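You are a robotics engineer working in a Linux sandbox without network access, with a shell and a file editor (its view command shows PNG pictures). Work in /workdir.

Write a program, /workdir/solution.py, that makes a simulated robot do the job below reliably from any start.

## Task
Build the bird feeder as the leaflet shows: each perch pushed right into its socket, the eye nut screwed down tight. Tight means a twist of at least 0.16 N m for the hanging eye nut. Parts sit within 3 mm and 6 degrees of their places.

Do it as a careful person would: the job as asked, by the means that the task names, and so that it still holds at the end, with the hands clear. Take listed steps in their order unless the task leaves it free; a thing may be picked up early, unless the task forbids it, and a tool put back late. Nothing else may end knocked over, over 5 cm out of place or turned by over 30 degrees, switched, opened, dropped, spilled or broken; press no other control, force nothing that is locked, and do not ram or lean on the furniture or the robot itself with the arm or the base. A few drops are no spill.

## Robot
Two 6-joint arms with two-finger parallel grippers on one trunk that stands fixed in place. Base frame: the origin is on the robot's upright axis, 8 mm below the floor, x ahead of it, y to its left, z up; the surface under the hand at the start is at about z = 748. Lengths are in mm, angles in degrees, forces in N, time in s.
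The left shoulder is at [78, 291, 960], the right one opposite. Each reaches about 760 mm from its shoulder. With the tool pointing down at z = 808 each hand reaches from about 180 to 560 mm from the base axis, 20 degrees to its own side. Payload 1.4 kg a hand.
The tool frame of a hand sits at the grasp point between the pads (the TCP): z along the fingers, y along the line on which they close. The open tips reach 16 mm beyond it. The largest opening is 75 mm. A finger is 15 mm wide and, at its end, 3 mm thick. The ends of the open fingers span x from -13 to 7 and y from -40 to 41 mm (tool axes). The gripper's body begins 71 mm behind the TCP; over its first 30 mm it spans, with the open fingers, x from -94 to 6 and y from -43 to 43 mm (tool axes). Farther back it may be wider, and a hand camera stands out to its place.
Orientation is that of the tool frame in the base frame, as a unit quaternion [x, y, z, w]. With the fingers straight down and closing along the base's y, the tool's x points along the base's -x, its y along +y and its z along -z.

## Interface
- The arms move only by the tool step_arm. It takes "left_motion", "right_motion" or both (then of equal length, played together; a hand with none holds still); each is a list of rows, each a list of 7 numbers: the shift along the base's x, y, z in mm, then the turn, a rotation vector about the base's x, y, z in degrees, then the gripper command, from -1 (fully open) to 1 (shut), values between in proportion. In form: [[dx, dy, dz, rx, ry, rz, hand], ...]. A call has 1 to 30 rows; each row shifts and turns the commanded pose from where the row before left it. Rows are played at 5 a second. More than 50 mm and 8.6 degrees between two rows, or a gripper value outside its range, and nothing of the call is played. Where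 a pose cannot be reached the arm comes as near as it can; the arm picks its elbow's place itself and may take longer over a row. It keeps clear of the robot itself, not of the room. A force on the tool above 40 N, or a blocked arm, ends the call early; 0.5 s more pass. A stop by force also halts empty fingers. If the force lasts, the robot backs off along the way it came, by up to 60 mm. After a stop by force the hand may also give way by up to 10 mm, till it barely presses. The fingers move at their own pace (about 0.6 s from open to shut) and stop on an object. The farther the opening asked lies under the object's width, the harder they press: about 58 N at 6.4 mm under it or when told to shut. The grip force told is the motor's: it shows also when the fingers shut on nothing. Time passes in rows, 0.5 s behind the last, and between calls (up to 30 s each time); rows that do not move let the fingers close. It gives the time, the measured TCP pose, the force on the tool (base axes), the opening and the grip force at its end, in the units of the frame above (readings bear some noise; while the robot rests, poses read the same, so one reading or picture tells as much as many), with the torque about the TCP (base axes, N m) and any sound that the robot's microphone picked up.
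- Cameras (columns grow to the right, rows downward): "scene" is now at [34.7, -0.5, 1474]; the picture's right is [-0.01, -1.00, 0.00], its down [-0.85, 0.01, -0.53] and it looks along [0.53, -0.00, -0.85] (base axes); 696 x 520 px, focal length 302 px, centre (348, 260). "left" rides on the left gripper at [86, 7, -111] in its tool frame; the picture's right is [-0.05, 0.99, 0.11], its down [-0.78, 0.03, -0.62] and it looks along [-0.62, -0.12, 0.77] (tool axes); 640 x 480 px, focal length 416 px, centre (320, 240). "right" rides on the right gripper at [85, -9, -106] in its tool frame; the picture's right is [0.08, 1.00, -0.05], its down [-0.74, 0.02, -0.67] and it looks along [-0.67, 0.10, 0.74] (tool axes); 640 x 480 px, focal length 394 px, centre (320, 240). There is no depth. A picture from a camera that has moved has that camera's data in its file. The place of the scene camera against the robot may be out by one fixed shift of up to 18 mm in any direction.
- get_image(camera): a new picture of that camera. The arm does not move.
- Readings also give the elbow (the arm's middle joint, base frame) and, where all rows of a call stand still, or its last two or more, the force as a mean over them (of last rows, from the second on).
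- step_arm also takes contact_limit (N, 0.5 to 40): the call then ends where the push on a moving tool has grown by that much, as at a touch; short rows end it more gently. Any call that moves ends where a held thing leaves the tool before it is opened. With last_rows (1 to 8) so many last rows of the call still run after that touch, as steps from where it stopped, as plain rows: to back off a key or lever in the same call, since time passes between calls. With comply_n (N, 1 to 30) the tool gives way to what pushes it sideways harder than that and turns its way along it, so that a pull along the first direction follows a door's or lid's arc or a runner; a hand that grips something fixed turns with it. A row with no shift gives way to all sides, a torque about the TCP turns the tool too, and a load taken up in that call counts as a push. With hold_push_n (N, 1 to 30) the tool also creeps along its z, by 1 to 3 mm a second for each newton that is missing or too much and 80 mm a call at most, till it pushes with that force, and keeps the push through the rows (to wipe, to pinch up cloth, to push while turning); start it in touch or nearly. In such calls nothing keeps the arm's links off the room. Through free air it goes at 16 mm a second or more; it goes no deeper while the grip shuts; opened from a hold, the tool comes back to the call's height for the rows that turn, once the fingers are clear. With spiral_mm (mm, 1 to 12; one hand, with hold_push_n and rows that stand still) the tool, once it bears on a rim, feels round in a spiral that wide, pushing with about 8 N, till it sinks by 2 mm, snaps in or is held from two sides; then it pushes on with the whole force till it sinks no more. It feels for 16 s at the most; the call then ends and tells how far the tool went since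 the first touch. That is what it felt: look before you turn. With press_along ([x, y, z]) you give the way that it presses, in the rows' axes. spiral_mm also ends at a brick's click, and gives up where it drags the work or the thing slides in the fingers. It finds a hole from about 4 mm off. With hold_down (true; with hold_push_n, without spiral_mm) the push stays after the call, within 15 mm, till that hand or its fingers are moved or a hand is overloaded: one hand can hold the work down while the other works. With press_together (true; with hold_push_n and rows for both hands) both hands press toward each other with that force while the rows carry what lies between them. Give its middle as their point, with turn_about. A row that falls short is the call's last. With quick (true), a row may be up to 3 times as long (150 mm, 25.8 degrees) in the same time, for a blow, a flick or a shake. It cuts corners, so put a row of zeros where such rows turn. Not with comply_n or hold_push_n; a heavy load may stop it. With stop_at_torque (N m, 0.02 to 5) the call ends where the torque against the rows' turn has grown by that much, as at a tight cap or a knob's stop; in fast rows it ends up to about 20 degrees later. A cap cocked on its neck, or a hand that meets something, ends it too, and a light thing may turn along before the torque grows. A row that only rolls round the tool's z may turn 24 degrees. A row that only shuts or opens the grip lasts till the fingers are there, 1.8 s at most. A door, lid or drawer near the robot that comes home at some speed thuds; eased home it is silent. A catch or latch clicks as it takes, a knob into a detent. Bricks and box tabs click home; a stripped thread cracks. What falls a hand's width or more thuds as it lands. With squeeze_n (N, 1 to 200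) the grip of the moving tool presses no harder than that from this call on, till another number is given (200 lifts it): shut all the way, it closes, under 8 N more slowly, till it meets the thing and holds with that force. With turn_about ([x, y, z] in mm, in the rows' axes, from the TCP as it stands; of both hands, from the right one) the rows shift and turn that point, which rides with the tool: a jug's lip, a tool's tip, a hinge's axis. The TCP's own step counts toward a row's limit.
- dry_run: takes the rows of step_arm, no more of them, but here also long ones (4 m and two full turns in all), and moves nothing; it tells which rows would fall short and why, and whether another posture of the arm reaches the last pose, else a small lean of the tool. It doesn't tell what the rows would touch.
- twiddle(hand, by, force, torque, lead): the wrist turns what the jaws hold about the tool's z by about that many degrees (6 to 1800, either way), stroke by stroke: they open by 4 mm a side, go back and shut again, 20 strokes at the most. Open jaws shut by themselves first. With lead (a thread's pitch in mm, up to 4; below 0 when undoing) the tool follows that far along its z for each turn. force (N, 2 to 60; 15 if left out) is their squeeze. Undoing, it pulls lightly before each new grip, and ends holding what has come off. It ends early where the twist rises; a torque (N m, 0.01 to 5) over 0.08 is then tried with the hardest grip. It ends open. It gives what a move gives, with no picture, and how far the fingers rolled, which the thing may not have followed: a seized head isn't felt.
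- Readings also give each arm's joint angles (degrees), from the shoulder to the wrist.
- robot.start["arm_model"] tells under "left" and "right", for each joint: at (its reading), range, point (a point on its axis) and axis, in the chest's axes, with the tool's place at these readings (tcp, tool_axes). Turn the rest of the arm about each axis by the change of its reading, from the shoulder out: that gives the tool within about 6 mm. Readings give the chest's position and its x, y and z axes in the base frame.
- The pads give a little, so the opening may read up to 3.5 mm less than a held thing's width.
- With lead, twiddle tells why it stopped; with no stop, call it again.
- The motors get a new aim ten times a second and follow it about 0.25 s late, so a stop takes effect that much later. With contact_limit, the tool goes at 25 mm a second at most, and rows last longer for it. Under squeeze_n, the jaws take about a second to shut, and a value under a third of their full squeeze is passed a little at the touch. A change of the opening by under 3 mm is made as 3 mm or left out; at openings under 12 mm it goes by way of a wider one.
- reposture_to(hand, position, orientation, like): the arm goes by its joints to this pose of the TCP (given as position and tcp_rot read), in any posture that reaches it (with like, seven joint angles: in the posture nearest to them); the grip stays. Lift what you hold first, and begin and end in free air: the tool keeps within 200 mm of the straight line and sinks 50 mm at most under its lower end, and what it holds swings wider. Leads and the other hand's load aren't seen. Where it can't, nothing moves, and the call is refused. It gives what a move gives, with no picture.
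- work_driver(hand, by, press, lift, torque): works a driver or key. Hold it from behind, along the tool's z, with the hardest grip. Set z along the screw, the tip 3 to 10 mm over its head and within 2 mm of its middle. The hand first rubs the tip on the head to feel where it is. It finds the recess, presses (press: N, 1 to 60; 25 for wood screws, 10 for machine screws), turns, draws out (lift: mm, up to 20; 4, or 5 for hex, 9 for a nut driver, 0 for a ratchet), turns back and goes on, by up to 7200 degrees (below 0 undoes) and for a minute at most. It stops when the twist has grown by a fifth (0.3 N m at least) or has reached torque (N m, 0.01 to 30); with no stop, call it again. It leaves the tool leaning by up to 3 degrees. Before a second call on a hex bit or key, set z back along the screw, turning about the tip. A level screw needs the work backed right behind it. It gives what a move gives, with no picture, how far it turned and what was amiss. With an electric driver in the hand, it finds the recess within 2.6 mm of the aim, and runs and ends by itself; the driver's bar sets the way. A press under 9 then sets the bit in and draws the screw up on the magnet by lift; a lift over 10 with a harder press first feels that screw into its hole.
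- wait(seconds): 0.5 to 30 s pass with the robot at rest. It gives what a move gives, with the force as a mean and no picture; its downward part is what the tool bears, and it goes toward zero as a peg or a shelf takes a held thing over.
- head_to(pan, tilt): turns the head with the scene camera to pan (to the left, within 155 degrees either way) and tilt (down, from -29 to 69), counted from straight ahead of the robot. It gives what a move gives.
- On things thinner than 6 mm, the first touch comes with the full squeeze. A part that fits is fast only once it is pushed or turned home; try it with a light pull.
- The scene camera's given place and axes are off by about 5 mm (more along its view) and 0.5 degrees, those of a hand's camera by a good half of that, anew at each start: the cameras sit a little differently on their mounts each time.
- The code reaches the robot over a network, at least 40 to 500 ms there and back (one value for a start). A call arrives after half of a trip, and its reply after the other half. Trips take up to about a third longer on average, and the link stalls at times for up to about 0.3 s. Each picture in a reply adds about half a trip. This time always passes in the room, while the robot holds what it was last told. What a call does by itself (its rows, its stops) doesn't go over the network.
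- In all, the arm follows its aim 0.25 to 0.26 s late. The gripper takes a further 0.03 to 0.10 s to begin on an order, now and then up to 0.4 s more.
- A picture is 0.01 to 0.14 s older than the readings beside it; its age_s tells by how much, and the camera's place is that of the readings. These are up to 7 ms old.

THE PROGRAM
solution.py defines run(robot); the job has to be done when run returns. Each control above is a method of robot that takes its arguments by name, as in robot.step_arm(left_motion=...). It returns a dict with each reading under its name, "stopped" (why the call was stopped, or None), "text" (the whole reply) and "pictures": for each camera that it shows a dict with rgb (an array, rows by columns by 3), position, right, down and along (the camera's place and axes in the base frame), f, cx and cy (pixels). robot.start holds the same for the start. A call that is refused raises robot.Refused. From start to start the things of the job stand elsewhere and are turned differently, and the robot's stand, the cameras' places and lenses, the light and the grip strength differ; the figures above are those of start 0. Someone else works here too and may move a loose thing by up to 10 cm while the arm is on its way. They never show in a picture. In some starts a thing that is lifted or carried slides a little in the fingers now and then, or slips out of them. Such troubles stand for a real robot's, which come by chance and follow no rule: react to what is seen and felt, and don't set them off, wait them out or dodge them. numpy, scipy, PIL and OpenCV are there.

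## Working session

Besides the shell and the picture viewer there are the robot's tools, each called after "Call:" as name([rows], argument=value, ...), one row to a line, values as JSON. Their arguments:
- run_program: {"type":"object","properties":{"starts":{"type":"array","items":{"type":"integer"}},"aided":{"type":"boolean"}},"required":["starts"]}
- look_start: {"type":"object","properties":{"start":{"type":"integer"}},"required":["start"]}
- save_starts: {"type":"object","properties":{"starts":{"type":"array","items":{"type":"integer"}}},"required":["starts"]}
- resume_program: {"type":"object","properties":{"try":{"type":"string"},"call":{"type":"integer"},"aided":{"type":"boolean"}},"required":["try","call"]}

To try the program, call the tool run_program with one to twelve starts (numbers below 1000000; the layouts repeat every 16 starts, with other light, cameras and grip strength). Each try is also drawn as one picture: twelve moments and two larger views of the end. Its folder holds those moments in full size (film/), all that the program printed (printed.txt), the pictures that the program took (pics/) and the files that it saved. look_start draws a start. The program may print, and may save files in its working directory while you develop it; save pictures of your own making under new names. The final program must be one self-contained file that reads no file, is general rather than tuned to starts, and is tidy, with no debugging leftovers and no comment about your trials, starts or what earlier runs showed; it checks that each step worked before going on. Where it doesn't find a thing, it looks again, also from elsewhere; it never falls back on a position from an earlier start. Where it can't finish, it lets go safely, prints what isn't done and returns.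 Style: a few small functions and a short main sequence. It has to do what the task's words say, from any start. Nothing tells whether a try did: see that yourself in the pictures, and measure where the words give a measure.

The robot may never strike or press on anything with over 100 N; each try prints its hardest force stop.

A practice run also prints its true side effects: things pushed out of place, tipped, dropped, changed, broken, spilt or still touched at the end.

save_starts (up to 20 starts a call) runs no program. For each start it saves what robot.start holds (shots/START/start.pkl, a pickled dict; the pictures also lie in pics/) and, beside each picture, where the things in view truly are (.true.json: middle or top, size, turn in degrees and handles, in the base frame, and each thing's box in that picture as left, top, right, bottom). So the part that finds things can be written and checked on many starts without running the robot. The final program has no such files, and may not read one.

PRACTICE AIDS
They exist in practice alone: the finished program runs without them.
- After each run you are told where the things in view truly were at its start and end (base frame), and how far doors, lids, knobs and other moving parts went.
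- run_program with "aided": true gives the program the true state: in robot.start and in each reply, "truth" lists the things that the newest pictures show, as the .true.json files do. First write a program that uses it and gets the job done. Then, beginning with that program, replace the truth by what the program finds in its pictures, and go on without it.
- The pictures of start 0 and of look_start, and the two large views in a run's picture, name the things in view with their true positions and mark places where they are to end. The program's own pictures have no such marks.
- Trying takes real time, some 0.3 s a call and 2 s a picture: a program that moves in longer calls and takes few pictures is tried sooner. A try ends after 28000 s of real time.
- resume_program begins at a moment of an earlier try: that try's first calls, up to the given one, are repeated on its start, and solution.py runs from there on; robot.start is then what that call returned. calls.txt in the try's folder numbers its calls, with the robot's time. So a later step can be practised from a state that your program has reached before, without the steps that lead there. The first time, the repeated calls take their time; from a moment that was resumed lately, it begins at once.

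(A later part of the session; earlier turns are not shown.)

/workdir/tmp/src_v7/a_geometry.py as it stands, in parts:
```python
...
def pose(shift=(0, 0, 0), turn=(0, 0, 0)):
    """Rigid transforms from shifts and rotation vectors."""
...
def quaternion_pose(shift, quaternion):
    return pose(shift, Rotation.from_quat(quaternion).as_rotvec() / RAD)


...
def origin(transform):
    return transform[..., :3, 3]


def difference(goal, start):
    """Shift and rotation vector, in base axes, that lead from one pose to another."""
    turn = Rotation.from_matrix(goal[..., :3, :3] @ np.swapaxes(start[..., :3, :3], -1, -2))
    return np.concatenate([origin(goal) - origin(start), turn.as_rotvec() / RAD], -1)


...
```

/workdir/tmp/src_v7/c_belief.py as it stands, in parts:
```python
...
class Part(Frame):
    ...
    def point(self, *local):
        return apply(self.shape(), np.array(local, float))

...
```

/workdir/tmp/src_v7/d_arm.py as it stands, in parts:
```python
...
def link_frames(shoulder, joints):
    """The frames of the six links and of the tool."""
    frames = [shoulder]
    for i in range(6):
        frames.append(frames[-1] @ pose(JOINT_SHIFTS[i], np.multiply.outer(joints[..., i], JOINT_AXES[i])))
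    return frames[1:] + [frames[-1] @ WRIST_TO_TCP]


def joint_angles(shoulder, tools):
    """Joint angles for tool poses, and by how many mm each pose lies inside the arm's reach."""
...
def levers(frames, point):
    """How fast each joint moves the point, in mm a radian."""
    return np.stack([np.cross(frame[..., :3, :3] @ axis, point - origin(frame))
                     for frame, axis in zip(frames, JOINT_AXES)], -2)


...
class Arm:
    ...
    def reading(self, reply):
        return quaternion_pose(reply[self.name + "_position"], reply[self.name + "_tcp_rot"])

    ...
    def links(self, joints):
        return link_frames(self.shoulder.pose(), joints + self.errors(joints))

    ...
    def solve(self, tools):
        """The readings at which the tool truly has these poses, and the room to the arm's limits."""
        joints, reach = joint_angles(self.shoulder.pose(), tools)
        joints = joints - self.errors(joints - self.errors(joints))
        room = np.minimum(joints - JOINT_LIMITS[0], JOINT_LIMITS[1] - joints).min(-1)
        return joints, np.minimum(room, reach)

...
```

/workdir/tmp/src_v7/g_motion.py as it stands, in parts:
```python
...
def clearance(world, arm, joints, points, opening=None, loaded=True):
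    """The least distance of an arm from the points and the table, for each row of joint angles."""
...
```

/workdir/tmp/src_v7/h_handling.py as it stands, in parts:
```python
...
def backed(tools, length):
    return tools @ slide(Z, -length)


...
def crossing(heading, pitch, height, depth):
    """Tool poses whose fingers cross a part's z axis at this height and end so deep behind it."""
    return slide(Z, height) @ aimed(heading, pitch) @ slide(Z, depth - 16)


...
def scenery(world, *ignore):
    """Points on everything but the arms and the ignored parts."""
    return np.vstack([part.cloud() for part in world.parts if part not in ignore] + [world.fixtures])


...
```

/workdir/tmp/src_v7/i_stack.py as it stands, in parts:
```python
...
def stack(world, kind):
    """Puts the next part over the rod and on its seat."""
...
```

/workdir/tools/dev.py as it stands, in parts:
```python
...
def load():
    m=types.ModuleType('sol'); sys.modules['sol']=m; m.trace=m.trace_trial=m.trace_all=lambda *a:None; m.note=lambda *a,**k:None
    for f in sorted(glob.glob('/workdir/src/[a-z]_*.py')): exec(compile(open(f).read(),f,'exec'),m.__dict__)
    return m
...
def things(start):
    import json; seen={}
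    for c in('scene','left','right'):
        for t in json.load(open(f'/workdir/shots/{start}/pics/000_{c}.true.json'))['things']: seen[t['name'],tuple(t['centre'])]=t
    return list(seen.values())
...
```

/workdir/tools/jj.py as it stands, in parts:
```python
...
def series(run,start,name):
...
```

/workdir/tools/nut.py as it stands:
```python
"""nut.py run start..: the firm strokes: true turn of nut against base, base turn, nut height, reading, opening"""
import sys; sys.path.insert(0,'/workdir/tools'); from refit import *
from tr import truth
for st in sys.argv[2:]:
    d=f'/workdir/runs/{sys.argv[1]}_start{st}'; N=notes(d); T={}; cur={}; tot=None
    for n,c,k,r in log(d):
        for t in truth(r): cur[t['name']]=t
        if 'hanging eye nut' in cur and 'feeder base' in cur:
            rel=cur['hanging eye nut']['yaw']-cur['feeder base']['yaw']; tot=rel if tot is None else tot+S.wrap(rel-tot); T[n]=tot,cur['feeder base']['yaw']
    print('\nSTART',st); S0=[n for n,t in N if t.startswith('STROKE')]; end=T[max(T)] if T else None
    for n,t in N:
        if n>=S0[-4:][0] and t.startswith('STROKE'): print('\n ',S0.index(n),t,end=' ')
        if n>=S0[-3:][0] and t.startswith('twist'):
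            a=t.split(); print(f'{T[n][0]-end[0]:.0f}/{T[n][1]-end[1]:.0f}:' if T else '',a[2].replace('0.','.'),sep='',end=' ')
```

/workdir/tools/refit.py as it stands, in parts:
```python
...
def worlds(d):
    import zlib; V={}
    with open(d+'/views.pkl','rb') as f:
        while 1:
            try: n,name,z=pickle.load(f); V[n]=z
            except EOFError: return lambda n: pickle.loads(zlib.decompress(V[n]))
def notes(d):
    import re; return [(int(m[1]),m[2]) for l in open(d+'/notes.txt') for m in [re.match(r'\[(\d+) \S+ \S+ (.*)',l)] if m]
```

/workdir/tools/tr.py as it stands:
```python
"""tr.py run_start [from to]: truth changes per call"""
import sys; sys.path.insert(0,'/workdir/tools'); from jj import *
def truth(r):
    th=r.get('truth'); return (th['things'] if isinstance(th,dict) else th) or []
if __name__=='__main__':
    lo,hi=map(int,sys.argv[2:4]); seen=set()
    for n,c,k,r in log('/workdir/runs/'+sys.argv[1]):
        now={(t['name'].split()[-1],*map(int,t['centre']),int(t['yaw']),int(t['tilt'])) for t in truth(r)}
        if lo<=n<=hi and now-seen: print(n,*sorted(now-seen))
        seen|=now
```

```bash
cd /workdir && cat > tmp/q.py <<'E'
import sys; sys.path.insert(0,'/workdir/tools'); from refit import *
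from tr import truth
for st in ('31','16'):
    d=f'/workdir/runs/034_start{st}'; N=notes(d); S0=[n for n,t in N if t.startswith('STROKE')]; last=None; print(st,S0)
    for n,c,k,r in log(d):
        th=truth(r); b=[t for t in th if t['name']=='feeder base']
        if b and n>S0[0]-3:
            b=b[0]; p=sorted([tuple(map(int,t['centre'])) for t in th if t['name']=='wooden perch'],key=lambda c:(c[2]>800,c[1]))
            now=(tuple(map(int,b['centre'])),int(b['tilt']),int(b['yaw']),[int(c[1]) for c in p])
            if now!=last and len(p)>=3: print(n,*now)
            last=now
E
python tmp/q.py | awk 'NR<30 || /^16/ {print; next} {a[NR]=$0} END{for(i=NR-14;i<=NR;i++)print a[i]}'
```

```text
31 [552, 560, 569, 577, 585, 595, 604, 612, 620, 630, 638, 646, 655, 664, 673, 681, 704]
550 (541, 186, 875) 0 102 [119, 253, 119, 254]
562 (540, 186, 875) 0 107 [120, 253, 120, 254]
563 (538, 186, 875) 0 125 [125, 248, 125, 248]
632 (539, 186, 875) 0 124 [125, 248, 125, 248]
638 (538, 186, 875) 0 124 [125, 248, 125, 248]
640 (539, 186, 875) 0 124 [125, 248, 125, 248]
646 (538, 186, 875) 0 124 [125, 248, 125, 248]
648 (539, 186, 875) 0 124 [125, 248, 125, 248]
689 (538, 186, 875) 0 124 [125, 248, 125, 248]
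690 (538, 187, 875) 0 124 [125, 248, 125, 248]
692 (539, 187, 875) 0 124 [125, 248, 125, 248]
693 (538, 187, 875) 0 124 [125, 248, 125, 248]
694 (539, 187, 875) 0 124 [125, 248, 125, 248]
695 (539, 187, 875) 0 124 [125, 249, 125, 248]
696 (539, 187, 875) 0 124 [125, 249, 125, 249]
16 [535, 543, 551, 559, 568, 576, 585, 593, 601, 610, 620, 628, 637, 646, 655, 663, 672, 693, 714, 736]
533 (493, 34, 872) 0 -98 [-30, 97, -30, 98]
576 (493, 34, 872) 0 -98 [-30, 97, -30, 97]
587 (494, 34, 872) 0 -98 [-30, 97, -30, 97]
693 (494, 34, 872) 0 -98 [-30, 97, -31, 97]
695 (494, 34, 872) 0 -98 [-30, 97, -30, 97]
699 (494, 34, 872) 0 -98 [-30, 97, -31, 97]
700 (494, 34, 872) 0 -98 [-30, 97, -30, 97]
702 (494, 34, 872) 0 -98 [-30, 97, -31, 97]
705 (494, 34, 872) 0 -98 [-31, 97, -31, 97]
725 (495, 34, 872) 0 -98 [-31, 97, -31, 97]
726 (495, 34, 872) 0 -99 [-30, 97, -31, 97]
736 (494, 34, 872) 0 -108 [-30, 96, -30, 96]









739 (491, 35, 872) 0 -112 [-28, 96, -28, 96]
740 (490, 39, 872) 0 -118 [-22, 99, -22, 99]
741 (492, 43, 872) 0 -124 [-15, 100, -15, 100]
742 (494, 46, 872) 0 -129 [-9, 100, -9, 100]
743 (494, 46, 872) 0 -130 [-9, 100, -9, 100]
750 (494, 46, 872) 0 -130 [-9, 100, -9]
```

```bash
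cd /workdir && cat > tmp/q.py <<'E'
import sys; sys.path.insert(0,'/workdir/tools'); from refit import *
mount=S.pose((60,-300,960)); H=np.arange(-180,180,2)
print('dist  span for pitch 40 50 60 68 76 (room>5, reach>15)')
for d in range(380,680,20):
    out=[]
    for pitch in (40,50,60,68,76):
        T=S.pose((60+d,-300,1010))@S.crossing(H,pitch,0,13); q,reach=S.joint_angles(mount,T)
        room=np.minimum(q-S.JOINT_LIMITS[0],S.JOINT_LIMITS[1]-q).min(-1)
        ok=(room>5)&(reach>15); out.append((int(2*ok.sum()),bool(ok[90])))
    print(d,out)
for k in range(16):
    b=[t for t in dev.things(k) if t['name']=='feeder base'][0]['centre']; print(k,b[:2],[round(np.hypot(b[0]-60,b[1]-y)) for y in (300,-300)],end='; ')
E
python tmp/q.py; grep -h STROKES runs/034_*/notes.txt | cut -d' ' -f4- | sed 's/np.float64//g;s/np.int64//g' | uniq | head
```

```text
dist  span for pitch 40 50 60 68 76 (room>5, reach>15)
380 [(154, True), (150, True), (150, True), (146, True), (142, True)]
400 [(150, True), (150, True), (150, True), (146, True), (142, True)]
420 [(146, True), (150, True), (150, True), (146, True), (142, True)]
440 [(142, True), (146, True), (146, True), (146, True), (142, True)]
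460 [(138, True), (142, True), (146, True), (146, True), (142, True)]
480 [(130, True), (138, True), (142, True), (146, True), (142, True)]
500 [(114, True), (130, True), (138, True), (142, True), (142, True)]
520 [(94, True), (118, True), (130, True), (138, True), (142, True)]
540 [(74, True), (106, True), (122, True), (130, True), (138, True)]
560 [(38, True), (90, True), (114, True), (122, True), (134, True)]
580 [(0, False), (74, True), (102, True), (118, True), (126, True)]
600 [(0, False), (50, True), (90, True), (106, True), (122, True)]
620 [(0, False), (0, False), (74, True), (98, True), (114, True)]
640 [(0, False), (0, False), (58, True), (82, True), (102, True)]
660 [(0, False), (0, False), (22, True), (66, True), (90, True)]
0 [489.0, 36.0] [504, 545]; 1 [434.0, 95.0] [426, 544]; 2 [492.0, 113.0] [471, 598]; 3 [528.0, 56.0] [528, 588]; 4 [366.0, 108.0] [361, 510]; 5 [456.0, -102.0] [564, 443]; 6 [468.0, 106.0] [452, 576]; 7 [504.0, -155.0] [636, 467]; 8 [534.0, -105.0] [623, 513]; 9 [607.0, -66.0] [658, 595]; 10 [495.0, 115.0] [473, 601]; 11 [592.0, 36.0] [594, 629]; 12 [472.0, -67.0] [552, 473]; 13 [470.0, 15.0] [499, 517]; 14 [490.0, 263.0] [432, 708]; 15 [578.0, 270.0] [519, 770]; STROKES [((12.45), (10)), ((12.45), (80))]
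STROKES [((12.39), (20)), ((12.45), (90))]
STROKES [((12.45), (20)), ((-8.14), (80))]
STROKES [((-62.1), (10)), ((-27.67), (70))]
STROKES [((-60.59), (10)), ((-26.29), (70))]
STROKES [((-49.35), (10)), ((-14.95), (70))]
STROKES [((-41.61), (10)), ((-7.96), (70))]
STROKES [((-32.55), (10)), ((3.31), (70))]
STROKES [((12.41), (30)), ((-67.35), (90))]
```

```bash
cd /workdir && cat > tmp/q.py <<'E'
import sys; sys.path.insert(0,'/workdir/tools'); from refit import *
w,n,_=pickle.load(open('/workdir/runs/034_start25/ck_eye_nut.pkl','rb')); print(n,S.origin(w.stack[0].pose()),S.origin(w.arms[1].shoulder.pose()))
H=np.arange(-50,100,10); a=w.arms[1]
for pitch in (68,78,85):
    T=S.pose(w.stack[-1].point(0,0,30))@S.crossing(H,pitch,0,13)
    print(pitch,a.solve(T)[1].round(),'\n  ',a.solve(S.backed(T,70))[1].round(),'\n  ',S.clearance(w,a,a.solve(T)[0],S.scenery(w,w.stack[-1]),50).round())
E
python tmp/q.py
```

```text
586 [591.87 -71.81 752.58] [  20.25 -300.85  967.87]
68 [-81. -32.   7.  36.  50.  57.  61.  63.  62.  59.  53.  43.  19. -16. -62.] 
   [-108.  -46.    9.   37.   48.   60.   73.   73.   74.   62.   49.   38.   26.  -25.  -85.] 
   [17.  0. 23. 22. 22. 22. 22. 22. 22. 23. 23. 22. 22.  9. 15.]
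78 [-66.  -5.  27.  37.  49.  61.  72.  71.  72.  63.  51.  39.  28.  17. -38.] 
   [-106.  -18.   21.   31.   43.   57.   61.   59.   60.   59.   45.   33.   22.   11.  -75.] 
   [20. 23. 23. 22. 22. 22. 22. 22. 22. 23. 23. 22. 22. 22.  3.]
85 [-45.  13.  24.  35.  47.  60.  58.  57.  58.  59.  49.  37.  25.  14.  -5.] 
   [-119.    7.   17.   28.   41.   55.   53.   52.   53.   55.   44.   30.   18.    8.  -74.] 
   [10. 23. 23. 22. 22. 22. 22. 22. 22. 23. 23. 22. 22. 22. 17.]
```

```bash
cd /workdir && cat > tmp/q.py <<'E'
import sys; sys.path.insert(0,'/workdir/tools'); from refit import *
from tr import truth
for d in sorted(glob.glob('/workdir/runs/03[24]_start*')):
    f=[x for x in (d+'/ck_roof.pkl',d+'/ck_upper_ring.pkl',d+'/ck_cone.pkl') if os.path.exists(x)]
    if not f: continue
    w,n0,_=pickle.load(open(f[0],'rb')); b=None; L=log(d)
    for n,c,k,r in L:
        if n<=n0:
            for t in truth(r):
                if t['name']=='feeder base': b=t
    if b is None: continue
    g=np.r_[b['centre'][:2],b['foot_top_z'][0]]-S.origin(w.stack[0].pose()); B=w.belief; w0=worlds(d); 
    import zlib; first=pickle.loads(zlib.decompress(pickle.load(open(d+'/views.pkl','rb'))[2]))
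    for a in w.arms:
        q0=np.array([-28 if a.name=='left' else 28,12,92,76,0,-28 if a.name=='left' else 28.])
        e=S.difference(S.link_frames(a.mount,q0+B.mean[a.offsets]*(0,0,0,1,1,1))[-1],S.link_frames(a.mount,q0)[-1])[:3]
        print(d[-11:],a.name[0],'off',B.mean[a.offsets].round(1),'sh',(B.mean[a.shoulder.index]+np.r_[g,0,0,0]).round(1),'tcp',(-e).round(),'cam',B.mean[a.camera.index].round(1))
E
python tmp/q.py
```

```text
/032_start0 l off [ 0.2 -0.2 -0.   0.4  1.2 -2. ] sh [ 0.8  2.1 -3.9 -0.1 -0.6  0.1] tcp [ 3.  4. -1.] cam [ 3.8  4.5  2.2 -0.1 -0.   0.1]
/032_start0 r off [ 0.2  0.  -0.3 -1.5  1.7  2.9] sh [-9.9  1.  -4.5  0.1 -0.7  0.1] tcp [-8. -1.  2.] cam [ 1.6  3.3  3.3  0.  -0.2 -0.3]
032_start15 l off [ 0.2  0.   0.3 -0.6 -1.1  2.3] sh [-2.5 -7.7 -0.8 -0.  -0.9  0.1] tcp [-4. -4.  1.] cam [ 1.1 -1.5  3.9 -0.5 -0.1  0.1]
032_start15 r off [ 0.8 -0.2 -0.1  2.9  1.9  0.9] sh [14.7 -4.7 -6.7  0.2 -0.4  0.3] tcp [ 8. 10. -2.] cam [-1.8 -0.6 -6.7  0.1  0.2 -0.4]
/032_start3 l off [ 0.2 -0.3  0.6 -0.9 -2.   0.9] sh [-2.8 -9.3 -3.7 -0.2 -0.9  0.1] tcp [-6. -4.  1.] cam [ 1.2  1.3  1.4  0.2 -0.5 -0.2]
/032_start3 r off [ 0.6  0.  -0.4 -3.6  1.6 -2.4] sh [-11.5   1.3   0.    0.2  -0.2   0.2] tcp [-16.  -1.   2.] cam [ 1.5  1.  -0.4 -0.4 -0.1 -0.3]
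/032_start9 l off [ 0.2  0.5  0.8 -3.1 -0.  -2.4] sh [-11.4  -1.5   4.1  -0.1  -1.1   0.1] tcp [-12.   8.   2.] cam [ 3.3  1.9  2.7 -0.3  0.1  0.2]
/032_start9 r off [ 0.4  0.1  0.7 -4.7  1.1  1.7] sh [-16.8  -2.2  -0.4   0.2  -1.1   0.1] tcp [-19.  -8.   3.] cam [-0.2  1.4 -1.2 -0.   0.   0.1]
034_start16 l off [-0.4 -0.  -0.2  0.3  1.  -2.1] sh [ 2.8  7.9 -2.2 -0.1 -0.5 -0.1] tcp [ 2.  3. -1.] cam [ 2.6  3.8 -1.8  0.1 -0.1 -0. ]
034_start16 r off [-0.4 -0.1 -0.1 -1.8  1.8  3. ] sh [-14.8   7.7  -1.9  -0.1  -0.5  -0.2] tcp [-9. -1.  2.] cam [ 1.8 -0.4  3.1 -0.2  0.3 -0.1]
034_start17 l off [ 0.1  0.3 -0.5  0.1  0.8  0.1] sh [-1.1  1.8 -1.2  0.1 -0.7  0. ] tcp [ 2.  2. -0.] cam [ 4.5  1.4  2.3  0.1 -0.1  0.2]
034_start17 r off [ 0.2 -0.   0.4 -0.5  1.8 -2.5] sh [-1.3  5.   0.6  0.1 -0.8  0.1] tcp [-4.  5.  1.] cam [-1.4 -0.4  2.9 -0.1 -0.  -0.3]
034_start18 l off [ 0.2 -0.   0.9  1.9  1.4 -3.1] sh [ 9.7  4.1 -0.2  0.2 -0.5  0.1] tcp [ 9.  2. -2.] cam [ 2.7  0.9 -2.3  0.   0.2  0.3]
034_start18 r off [ 0.3 -0.8  0.2  4.6 -1.2 -2.5] sh [ 23.8   2.9 -12.4  -0.   -0.4   0.1] tcp [18.  8. -4.] cam [-1.4  0.1  0.8  1.1 -0.1  0.2]
034_start19 l off [-0.2 -0.1  0.3 -0.9 -2.1  0.4] sh [-4.  -5.4 -2.5 -0.2 -1.  -0.1] tcp [-6. -4.  1.] cam [2.  2.5 4.8 0.6 0.2 0.1]
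034_start19 r off [ 0.2 -0.3  0.2 -4.2  1.6 -2.1] sh [-16.6   4.7   0.9   0.2  -0.5   0.1] tcp [-18.  -3.   3.] cam [-2.6 -0.2  5.7  0.1  0.4 -0.5]
034_start25 l off [-0.3  0.6  0.2 -2.6  0.2 -2.5] sh [-7.8  7.9  0.6 -0.1 -1.2 -0.1] tcp [-10.   8.   1.] cam [ 1.8 -1.9 -1.7 -0.2  0.2  0.1]
034_start25 r off [-0.   0.1  0.5 -4.8  1.2  1.7] sh [-20.4   4.8   2.3   0.3  -1.1  -0. ] tcp [-19.  -8.   3.] cam [ 1.9 -2.3  1.1  0.3  0.4  0.1]
034_start31 l off [-0.6  0.1  0.6 -0.7 -1.2  1.8] sh [-0.   1.3 -0.2 -0.1 -0.8 -0.2] tcp [-4. -3.  1.] cam [ 1.6 -1.5 -1.2 -0.  -0.4  0.3]
034_start31 r off [-0.   0.1  0.4  2.1  1.9  0.2] sh [ 5.3  6.  -4.8  0.5 -0.8 -0. ] tcp [ 5.  9. -1.] cam [ 2.   0.9 -5.7  0.2  0.2  0.2]
```

```bash
cd /workdir && cat > tmp/q.py <<'E'
import sys; sys.path.insert(0,'/workdir/tools'); from refit import *
for st,lo,hi in (('17',154,160),('18',97,104)):
    d='/workdir/runs/034_start'+st; w=worlds(d)(4)
    for m,c,k,r in log(d):
        if lo<=m<=hi and 'right_position' in r: print(m,c,[x[0] for x in k if 'motion' in x],*[S.joint_angles(a.mount,a.reading(r))[0] for a in w.arms],r['right_contact_force'])
for n,cs,q,q1,r in series('034','17','right'):
    if len(cs) in (15,) and n<420: print(n,cs[-1]-q1)
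E
python tmp/q.py | head -40
```

```text
155 step_arm ['l'] [-38.18  33.52 103.14  26.54 -40.59 -64.94] [ 19.49  53.46  62.21  64.73 -48.03 -87.15] [-3.4, -0.7, 1.1]
156 step_arm ['l'] [-38.24  33.54 103.06  26.64 -40.61 -65.01] [ 19.49  53.46  62.21  64.73 -48.03 -87.15] [-3.1, -0.4, -0.2]
157 reposture_to [] [-38.36  33.51 103.19  26.42 -41.27 -65.16] [ 19.49  53.46  62.21  64.73 -48.03 -87.15] [-3.8, -0.3, 0.6]
158 step_arm ['l', 'r'] [-38.43  33.52 103.25  26.42 -41.3  -65.26] [ 19.45  53.46  61.59  65.18 -48.   -87.11] [6.0, 1.3, 1.1]
159 step_arm ['l'] [-38.31  28.49  55.57  81.52 -39.45 -65.02] [ 19.45  53.47  61.62  65.14 -48.   -87.11] [3.2, 0.2, 0.6]
160 step_arm ['l'] [-12.24  34.11  99.91  13.25 -22.17 -28.04] [ 19.45  53.47  61.62  65.14 -48.   -87.11] [3.4, 0.6, -0.1]
97 step_arm ['l'] [ -6.26  63.55  62.27  50.26 -59.56 -84.39] [ 14.57  52.37  30.51  81.63 -60.11 -77.66] [2.0, 1.0, 0.8]
98 step_arm ['l'] [ -6.35  59.59  58.78  58.19 -59.68 -84.65] [ 14.57  52.37  30.51  81.63 -60.11 -77.66] [3.0, 1.4, 0.4]
99 step_arm ['l'] [ -6.56  58.03  58.06  59.4  -60.6  -85.37] [ 14.58  51.75  31.76  79.87 -60.14 -77.38] [2.2, 0.9, 0.8]
100 reposture_to [] [ -6.54  57.67  58.74  58.89 -60.58 -85.06] [ 14.62  51.91  31.42  80.36 -60.08 -77.43] [-0.3, 0.1, -0.8]
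101 step_arm ['l', 'r'] [ -6.43  57.8   58.07  59.19 -61.02 -85.41] [ 14.63  52.47  29.88  78.55 -60.06 -77.23] [-9.2, -0.5, -3.4]
102 step_arm ['l'] [ -6.49  57.79  57.91  59.71 -61.44 -85.46] [ 14.62  52.81  29.02  79.11 -59.95 -77.37] [-3.8, 1.1, -1.7]
103 step_arm ['l'] [-13.51  62.76  39.3   84.88 -61.6  -99.33] [ 14.62  52.81  29.02  79.11 -59.95 -77.37] [-2.8, 0.1, -1.2]
104 step_arm ['l'] [ 94.94 -16.64  97.84  78.09   0.07  -0.02] [ 14.63  52.81  29.03  79.09 -59.94 -77.35] [-3.5, 0.2, -1.3]
249 [ 0.05  0.04 -0.03 -0.05  0.2   0.35]
266 [ 0.06 -0.17 -0.26  0.46  0.13 -0.11]
269 [ 0.07 -0.17 -0.1   0.07  0.23 -0.06]
272 [-0.18 -0.08 -0.74  0.34 -0.15 -0.34]
273 [-0.16 -0.19  0.39 -0.57 -0.08  0.09]
274 [-0.14 -0.29  0.44 -0.38  0.08 -0.09]
277 [ 0.2  -0.07 -0.28 -0.12  0.09  0.23]
313 [-0.09 -0.19 -0.02 -0.02 -0.1   0.01]
364 [ 0.01 -0.38 -0.07 -0.3   0.25  0.21]
367 [-0.05 -0.22 -0.4   0.12  0.07  0.08]
368 [ 0.06 -0.48 -0.39  0.11  0.18 -0.03]
369 [-0.03 -0.11 -0.68 -0.08 -0.05 -0.09]
372 [ 0.03 -0.34 -0.36 -0.61  0.02  0.11]
373 [ 0.03 -0.13 -0.32 -0.43  0.22  0.15]
376 [ 0.31 -0.12 -0.07  0.11  0.48  0.08]
```

```bash
cd /workdir && cat > tmp/q.py <<'E'
import sys; sys.path.insert(0,'/workdir/tools'); from refit import *
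d='/workdir/runs/034_start17'; w=worlds(d)(4); N=notes(d); st={n for n,t in N if t.startswith('settle')}
L={m:(c,k,r) for m,c,k,r in log(d)}; c,k,r=L[157]; print(r['text'][-200:])
print('measured - requested',S.difference(w.arms[0].reading(r),S.quaternion_pose(k['position'],k['orientation'])))
for a in w.arms:
    rows=[(n,S.difference(S.link_frames(a.mount,cs[-1])[-1],a.reading(r)),cs[-1]) for n,cs,q,q1,r in series('034','17',a.name)]
    print(a.name,'aim-measured at 157',[S.difference(S.link_frames(a.mount,c)[-1],a.reading(L[157][2])) for n,e,c in rows if n<157][-1])
    for lo,hi in((0,80),(170,900)):
        E=np.array([e for n,e,c in rows if n in st and lo<n<hi])
        if len(E): print('  ',lo,len(E),np.median(E,0))
E
python tmp/q.py
```

```text
, 62.1, 64.9, 42.0, -87.2]
right_elbow: [279.1, -221.8, 1116.8]
chest position: [-0.0, -0.1, 960.0]
chest axes: [[1.0, 0.0, 0.0001], [0.0, 1.0, 0.0], [-0.0001, 0.0, 1.0]]
head pan, tilt: [-27.9, 56.0]
measured - requested [ 0.6   0.6   0.7   0.34 -0.54  0.18]
left aim-measured at 157 [-12.7   -2.5  -11.6   -1.45   4.52  -1.32]
   0 13 [ 0.7  -0.1   2.1  -0.02 -0.23  0.02]
   170 56 [ 1.6  -1.    3.5  -0.13 -0.35 -0.08]
right aim-measured at 157 [-0.5  -0.   -4.8  -0.49  0.12  0.46]
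   170 88 [ 0.65  0.35  2.3   0.21 -0.26 -0.08]
```

```bash
cd /workdir && cat > tmp/q.py <<'E'
import sys; sys.path.insert(0,'/workdir/tools'); from refit import *
def J(frames): return np.c_[S.levers(frames,S.origin(frames[-1]))/1000,[f[:3,:3]@ax for f,ax in zip(frames,S.JOINT_AXES)]]
for st,i,first in(('25',1,75),('16',0,10),('16',1,80),('17',1,90),('17',0,20),('19',0,20),('19',1,80),('31',0,30)):
    w,n,_=pickle.load(open(f'/workdir/runs/034_start{st}/ck_eye_nut.pkl','rb')); a=w.arms[i]
    for pitch in(68,78):
        out=[]
        for h in first-np.arange(0,101,20):
            T=S.pose(w.stack[-1].point(0,0,30))@S.crossing(h,pitch,0,13); q=a.solve(T)[0]
            out.append(np.linalg.solve(J(S.link_frames(a.mount,q)),J(a.links(q))@[0,0,15,0,0,0]))
        out=np.array(out); print(st,a.name[0],pitch,w.belief.mean[a.offsets][3:].round(1),'tz',out[:,5],'fxy',S.norm(out[:,:2],axis=1).round(1))
E
python tmp/q.py; python tools/nut.py 034 25 | cut -c1-200 | head -3; grep -E "STROKE|twist" runs/034_start25/notes.txt | cut -d' ' -f4- | awk '/STROKE/{printf "\n%s ",$0; next}{printf "%s ",$3}' | sed -n 1,40p | cut -c1-130
```

```text
25 r 68 [-4.7  1.2  1.7] tz [-0.2  -0.16 -0.08  0.    0.07  0.12] fxy [0.6 0.3 0.2 0.1 0.2 0.3]
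25 r 78 [-4.7  1.2  1.7] tz [-0.27 -0.16 -0.08  0.01  0.09  0.13] fxy [0.5 0.3 0.2 0.1 0.2 0.3]
16 l 68 [ 0.3  1.  -2.1] tz [-0.01 -0.   -0.02 -0.04 -0.06 -0.07] fxy [0.1 0.1 0.1 0.1 0.1 0.2]
16 l 78 [ 0.3  1.  -2.1] tz [-0.    0.01 -0.01 -0.03 -0.05 -0.09] fxy [0.  0.  0.1 0.1 0.1 0.2]
16 r 68 [-1.8  1.8  3.1] tz [-0.13 -0.08 -0.04 -0.01  0.    0.02] fxy [0.2 0.1 0.1 0.1 0.1 0.1]
16 r 78 [-1.8  1.8  3.1] tz [-0.12 -0.07 -0.03 -0.    0.01 -0.01] fxy [0.1 0.1 0.1 0.1 0.1 0.1]
17 r 68 [-0.5  1.8 -2.4] tz [-0.06 -0.03 -0.03 -0.04 -0.06 -0.08] fxy [0.1 0.1 0.1 0.1 0.  0. ]
17 r 78 [-0.5  1.8 -2.4] tz [-0.05 -0.02 -0.02 -0.03 -0.05 -0.1 ] fxy [0.1 0.1 0.1 0.1 0.1 0.1]
17 l 68 [0.1 0.9 0.1] tz [-0.04 -0.02 -0.01 -0.02 -0.03 -0.03] fxy [0.2 0.1 0.1 0.2 0.2 0.2]
17 l 78 [0.1 0.9 0.1] tz [-0.04 -0.01 -0.01 -0.02 -0.03 -0.05] fxy [0.2 0.1 0.1 0.2 0.2 0.2]
19 l 68 [-0.9 -2.1  0.4] tz [0.06 0.05 0.04 0.04 0.06 0.11] fxy [0.1 0.1 0.1 0.2 0.2 0.2]
19 l 78 [-0.9 -2.1  0.4] tz [0.06 0.03 0.03 0.03 0.05 0.13] fxy [0.1 0.1 0.2 0.2 0.2 0.2]
19 r 68 [-4.3  1.7 -2. ] tz [-0.22 -0.13 -0.05  0.03  0.08  0.08] fxy [0.4 0.2 0.1 0.1 0.2 0.4]
19 r 78 [-4.3  1.7 -2. ] tz [-0.22 -0.13 -0.04  0.04  0.1   0.12] fxy [0.4 0.2 0.1 0.1 0.2 0.3]
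31 l 68 [-0.7 -1.2  1.8] tz [0.04 0.03 0.02 0.02 0.03 0.06] fxy [0.1 0.1 0.1 0.1 0.1 0.1]
31 l 78 [-0.7 -1.2  1.8] tz [0.04 0.03 0.02 0.01 0.02 0.09] fxy [0.1 0.1 0.1 0.1 0.1 0.2]

START 25


STROKES [(np.float64(-62.1), np.int64(10)), (np.float64(-27.67), np.int64(70))] 
STROKE True 5.32 30.0 
STROKE False 5.2 6.0 
STROKE True 4.91 29.0 
STROKE False 5.0 5.2 
STROKES [(np.float64(-60.59), np.int64(10)), (np.float64(-26.29), np.int64(70))] 
STROKE True 4.95 1.8 
STROKE False 4.7 0.0 
STROKE True 4.45 0.0 
STROKE False 4.74 0.0 
STROKE True 4.49 0.5 
STROKE False 4.96 0.0 
STROKE True 5.11 0.0 
STROKE False 5.23 0.0 
STROKE True 4.64 0.0 
STROKE False 5.13 0.0 
STROKE True 4.88 0.0 
STROKE False 4.63 0.0 
STROKE True 4.38 0.0 
STROKE False 4.14 0.0 
STROKE True 3.89 0.0 
STROKE False 3.64 0.0 
STROKE True 3.39 0.0 
STROKE False 3.14 0.0 
STROKE True 2.89 0.0 
STROKE False 2.65 0.0 
STROKE True 2.78 0.0 
STROKE False 2.54 0.0 
STROKE True 2.29 0.0 
STROKE False 2.04 0.0 
STROKE True 2.26 0.0 
STROKE False 2.01 0.0 
STROKE True 1.76 0.0 
STROKE False 1.51 0.0 
STROKE True 1.26 0.0 
STROKE False 1.02 0.0 
STROKE True 0.77 0.0 0.0 0.02 0.01 0.01 0.02 0.08 0.06 0.05 0.02 0.04 0.04 0.03 0.09 
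STROKE False 0.52 0.0 0.03 0.06 0.04 0.02 0.05 0.04 -0.03 0.04 0.03 0.0 0.02 0.08 0.01 
STROKES [(np.float64(-49.35), np.int64(10)), (np.float64(-14.95), np.int64(70))] 
```

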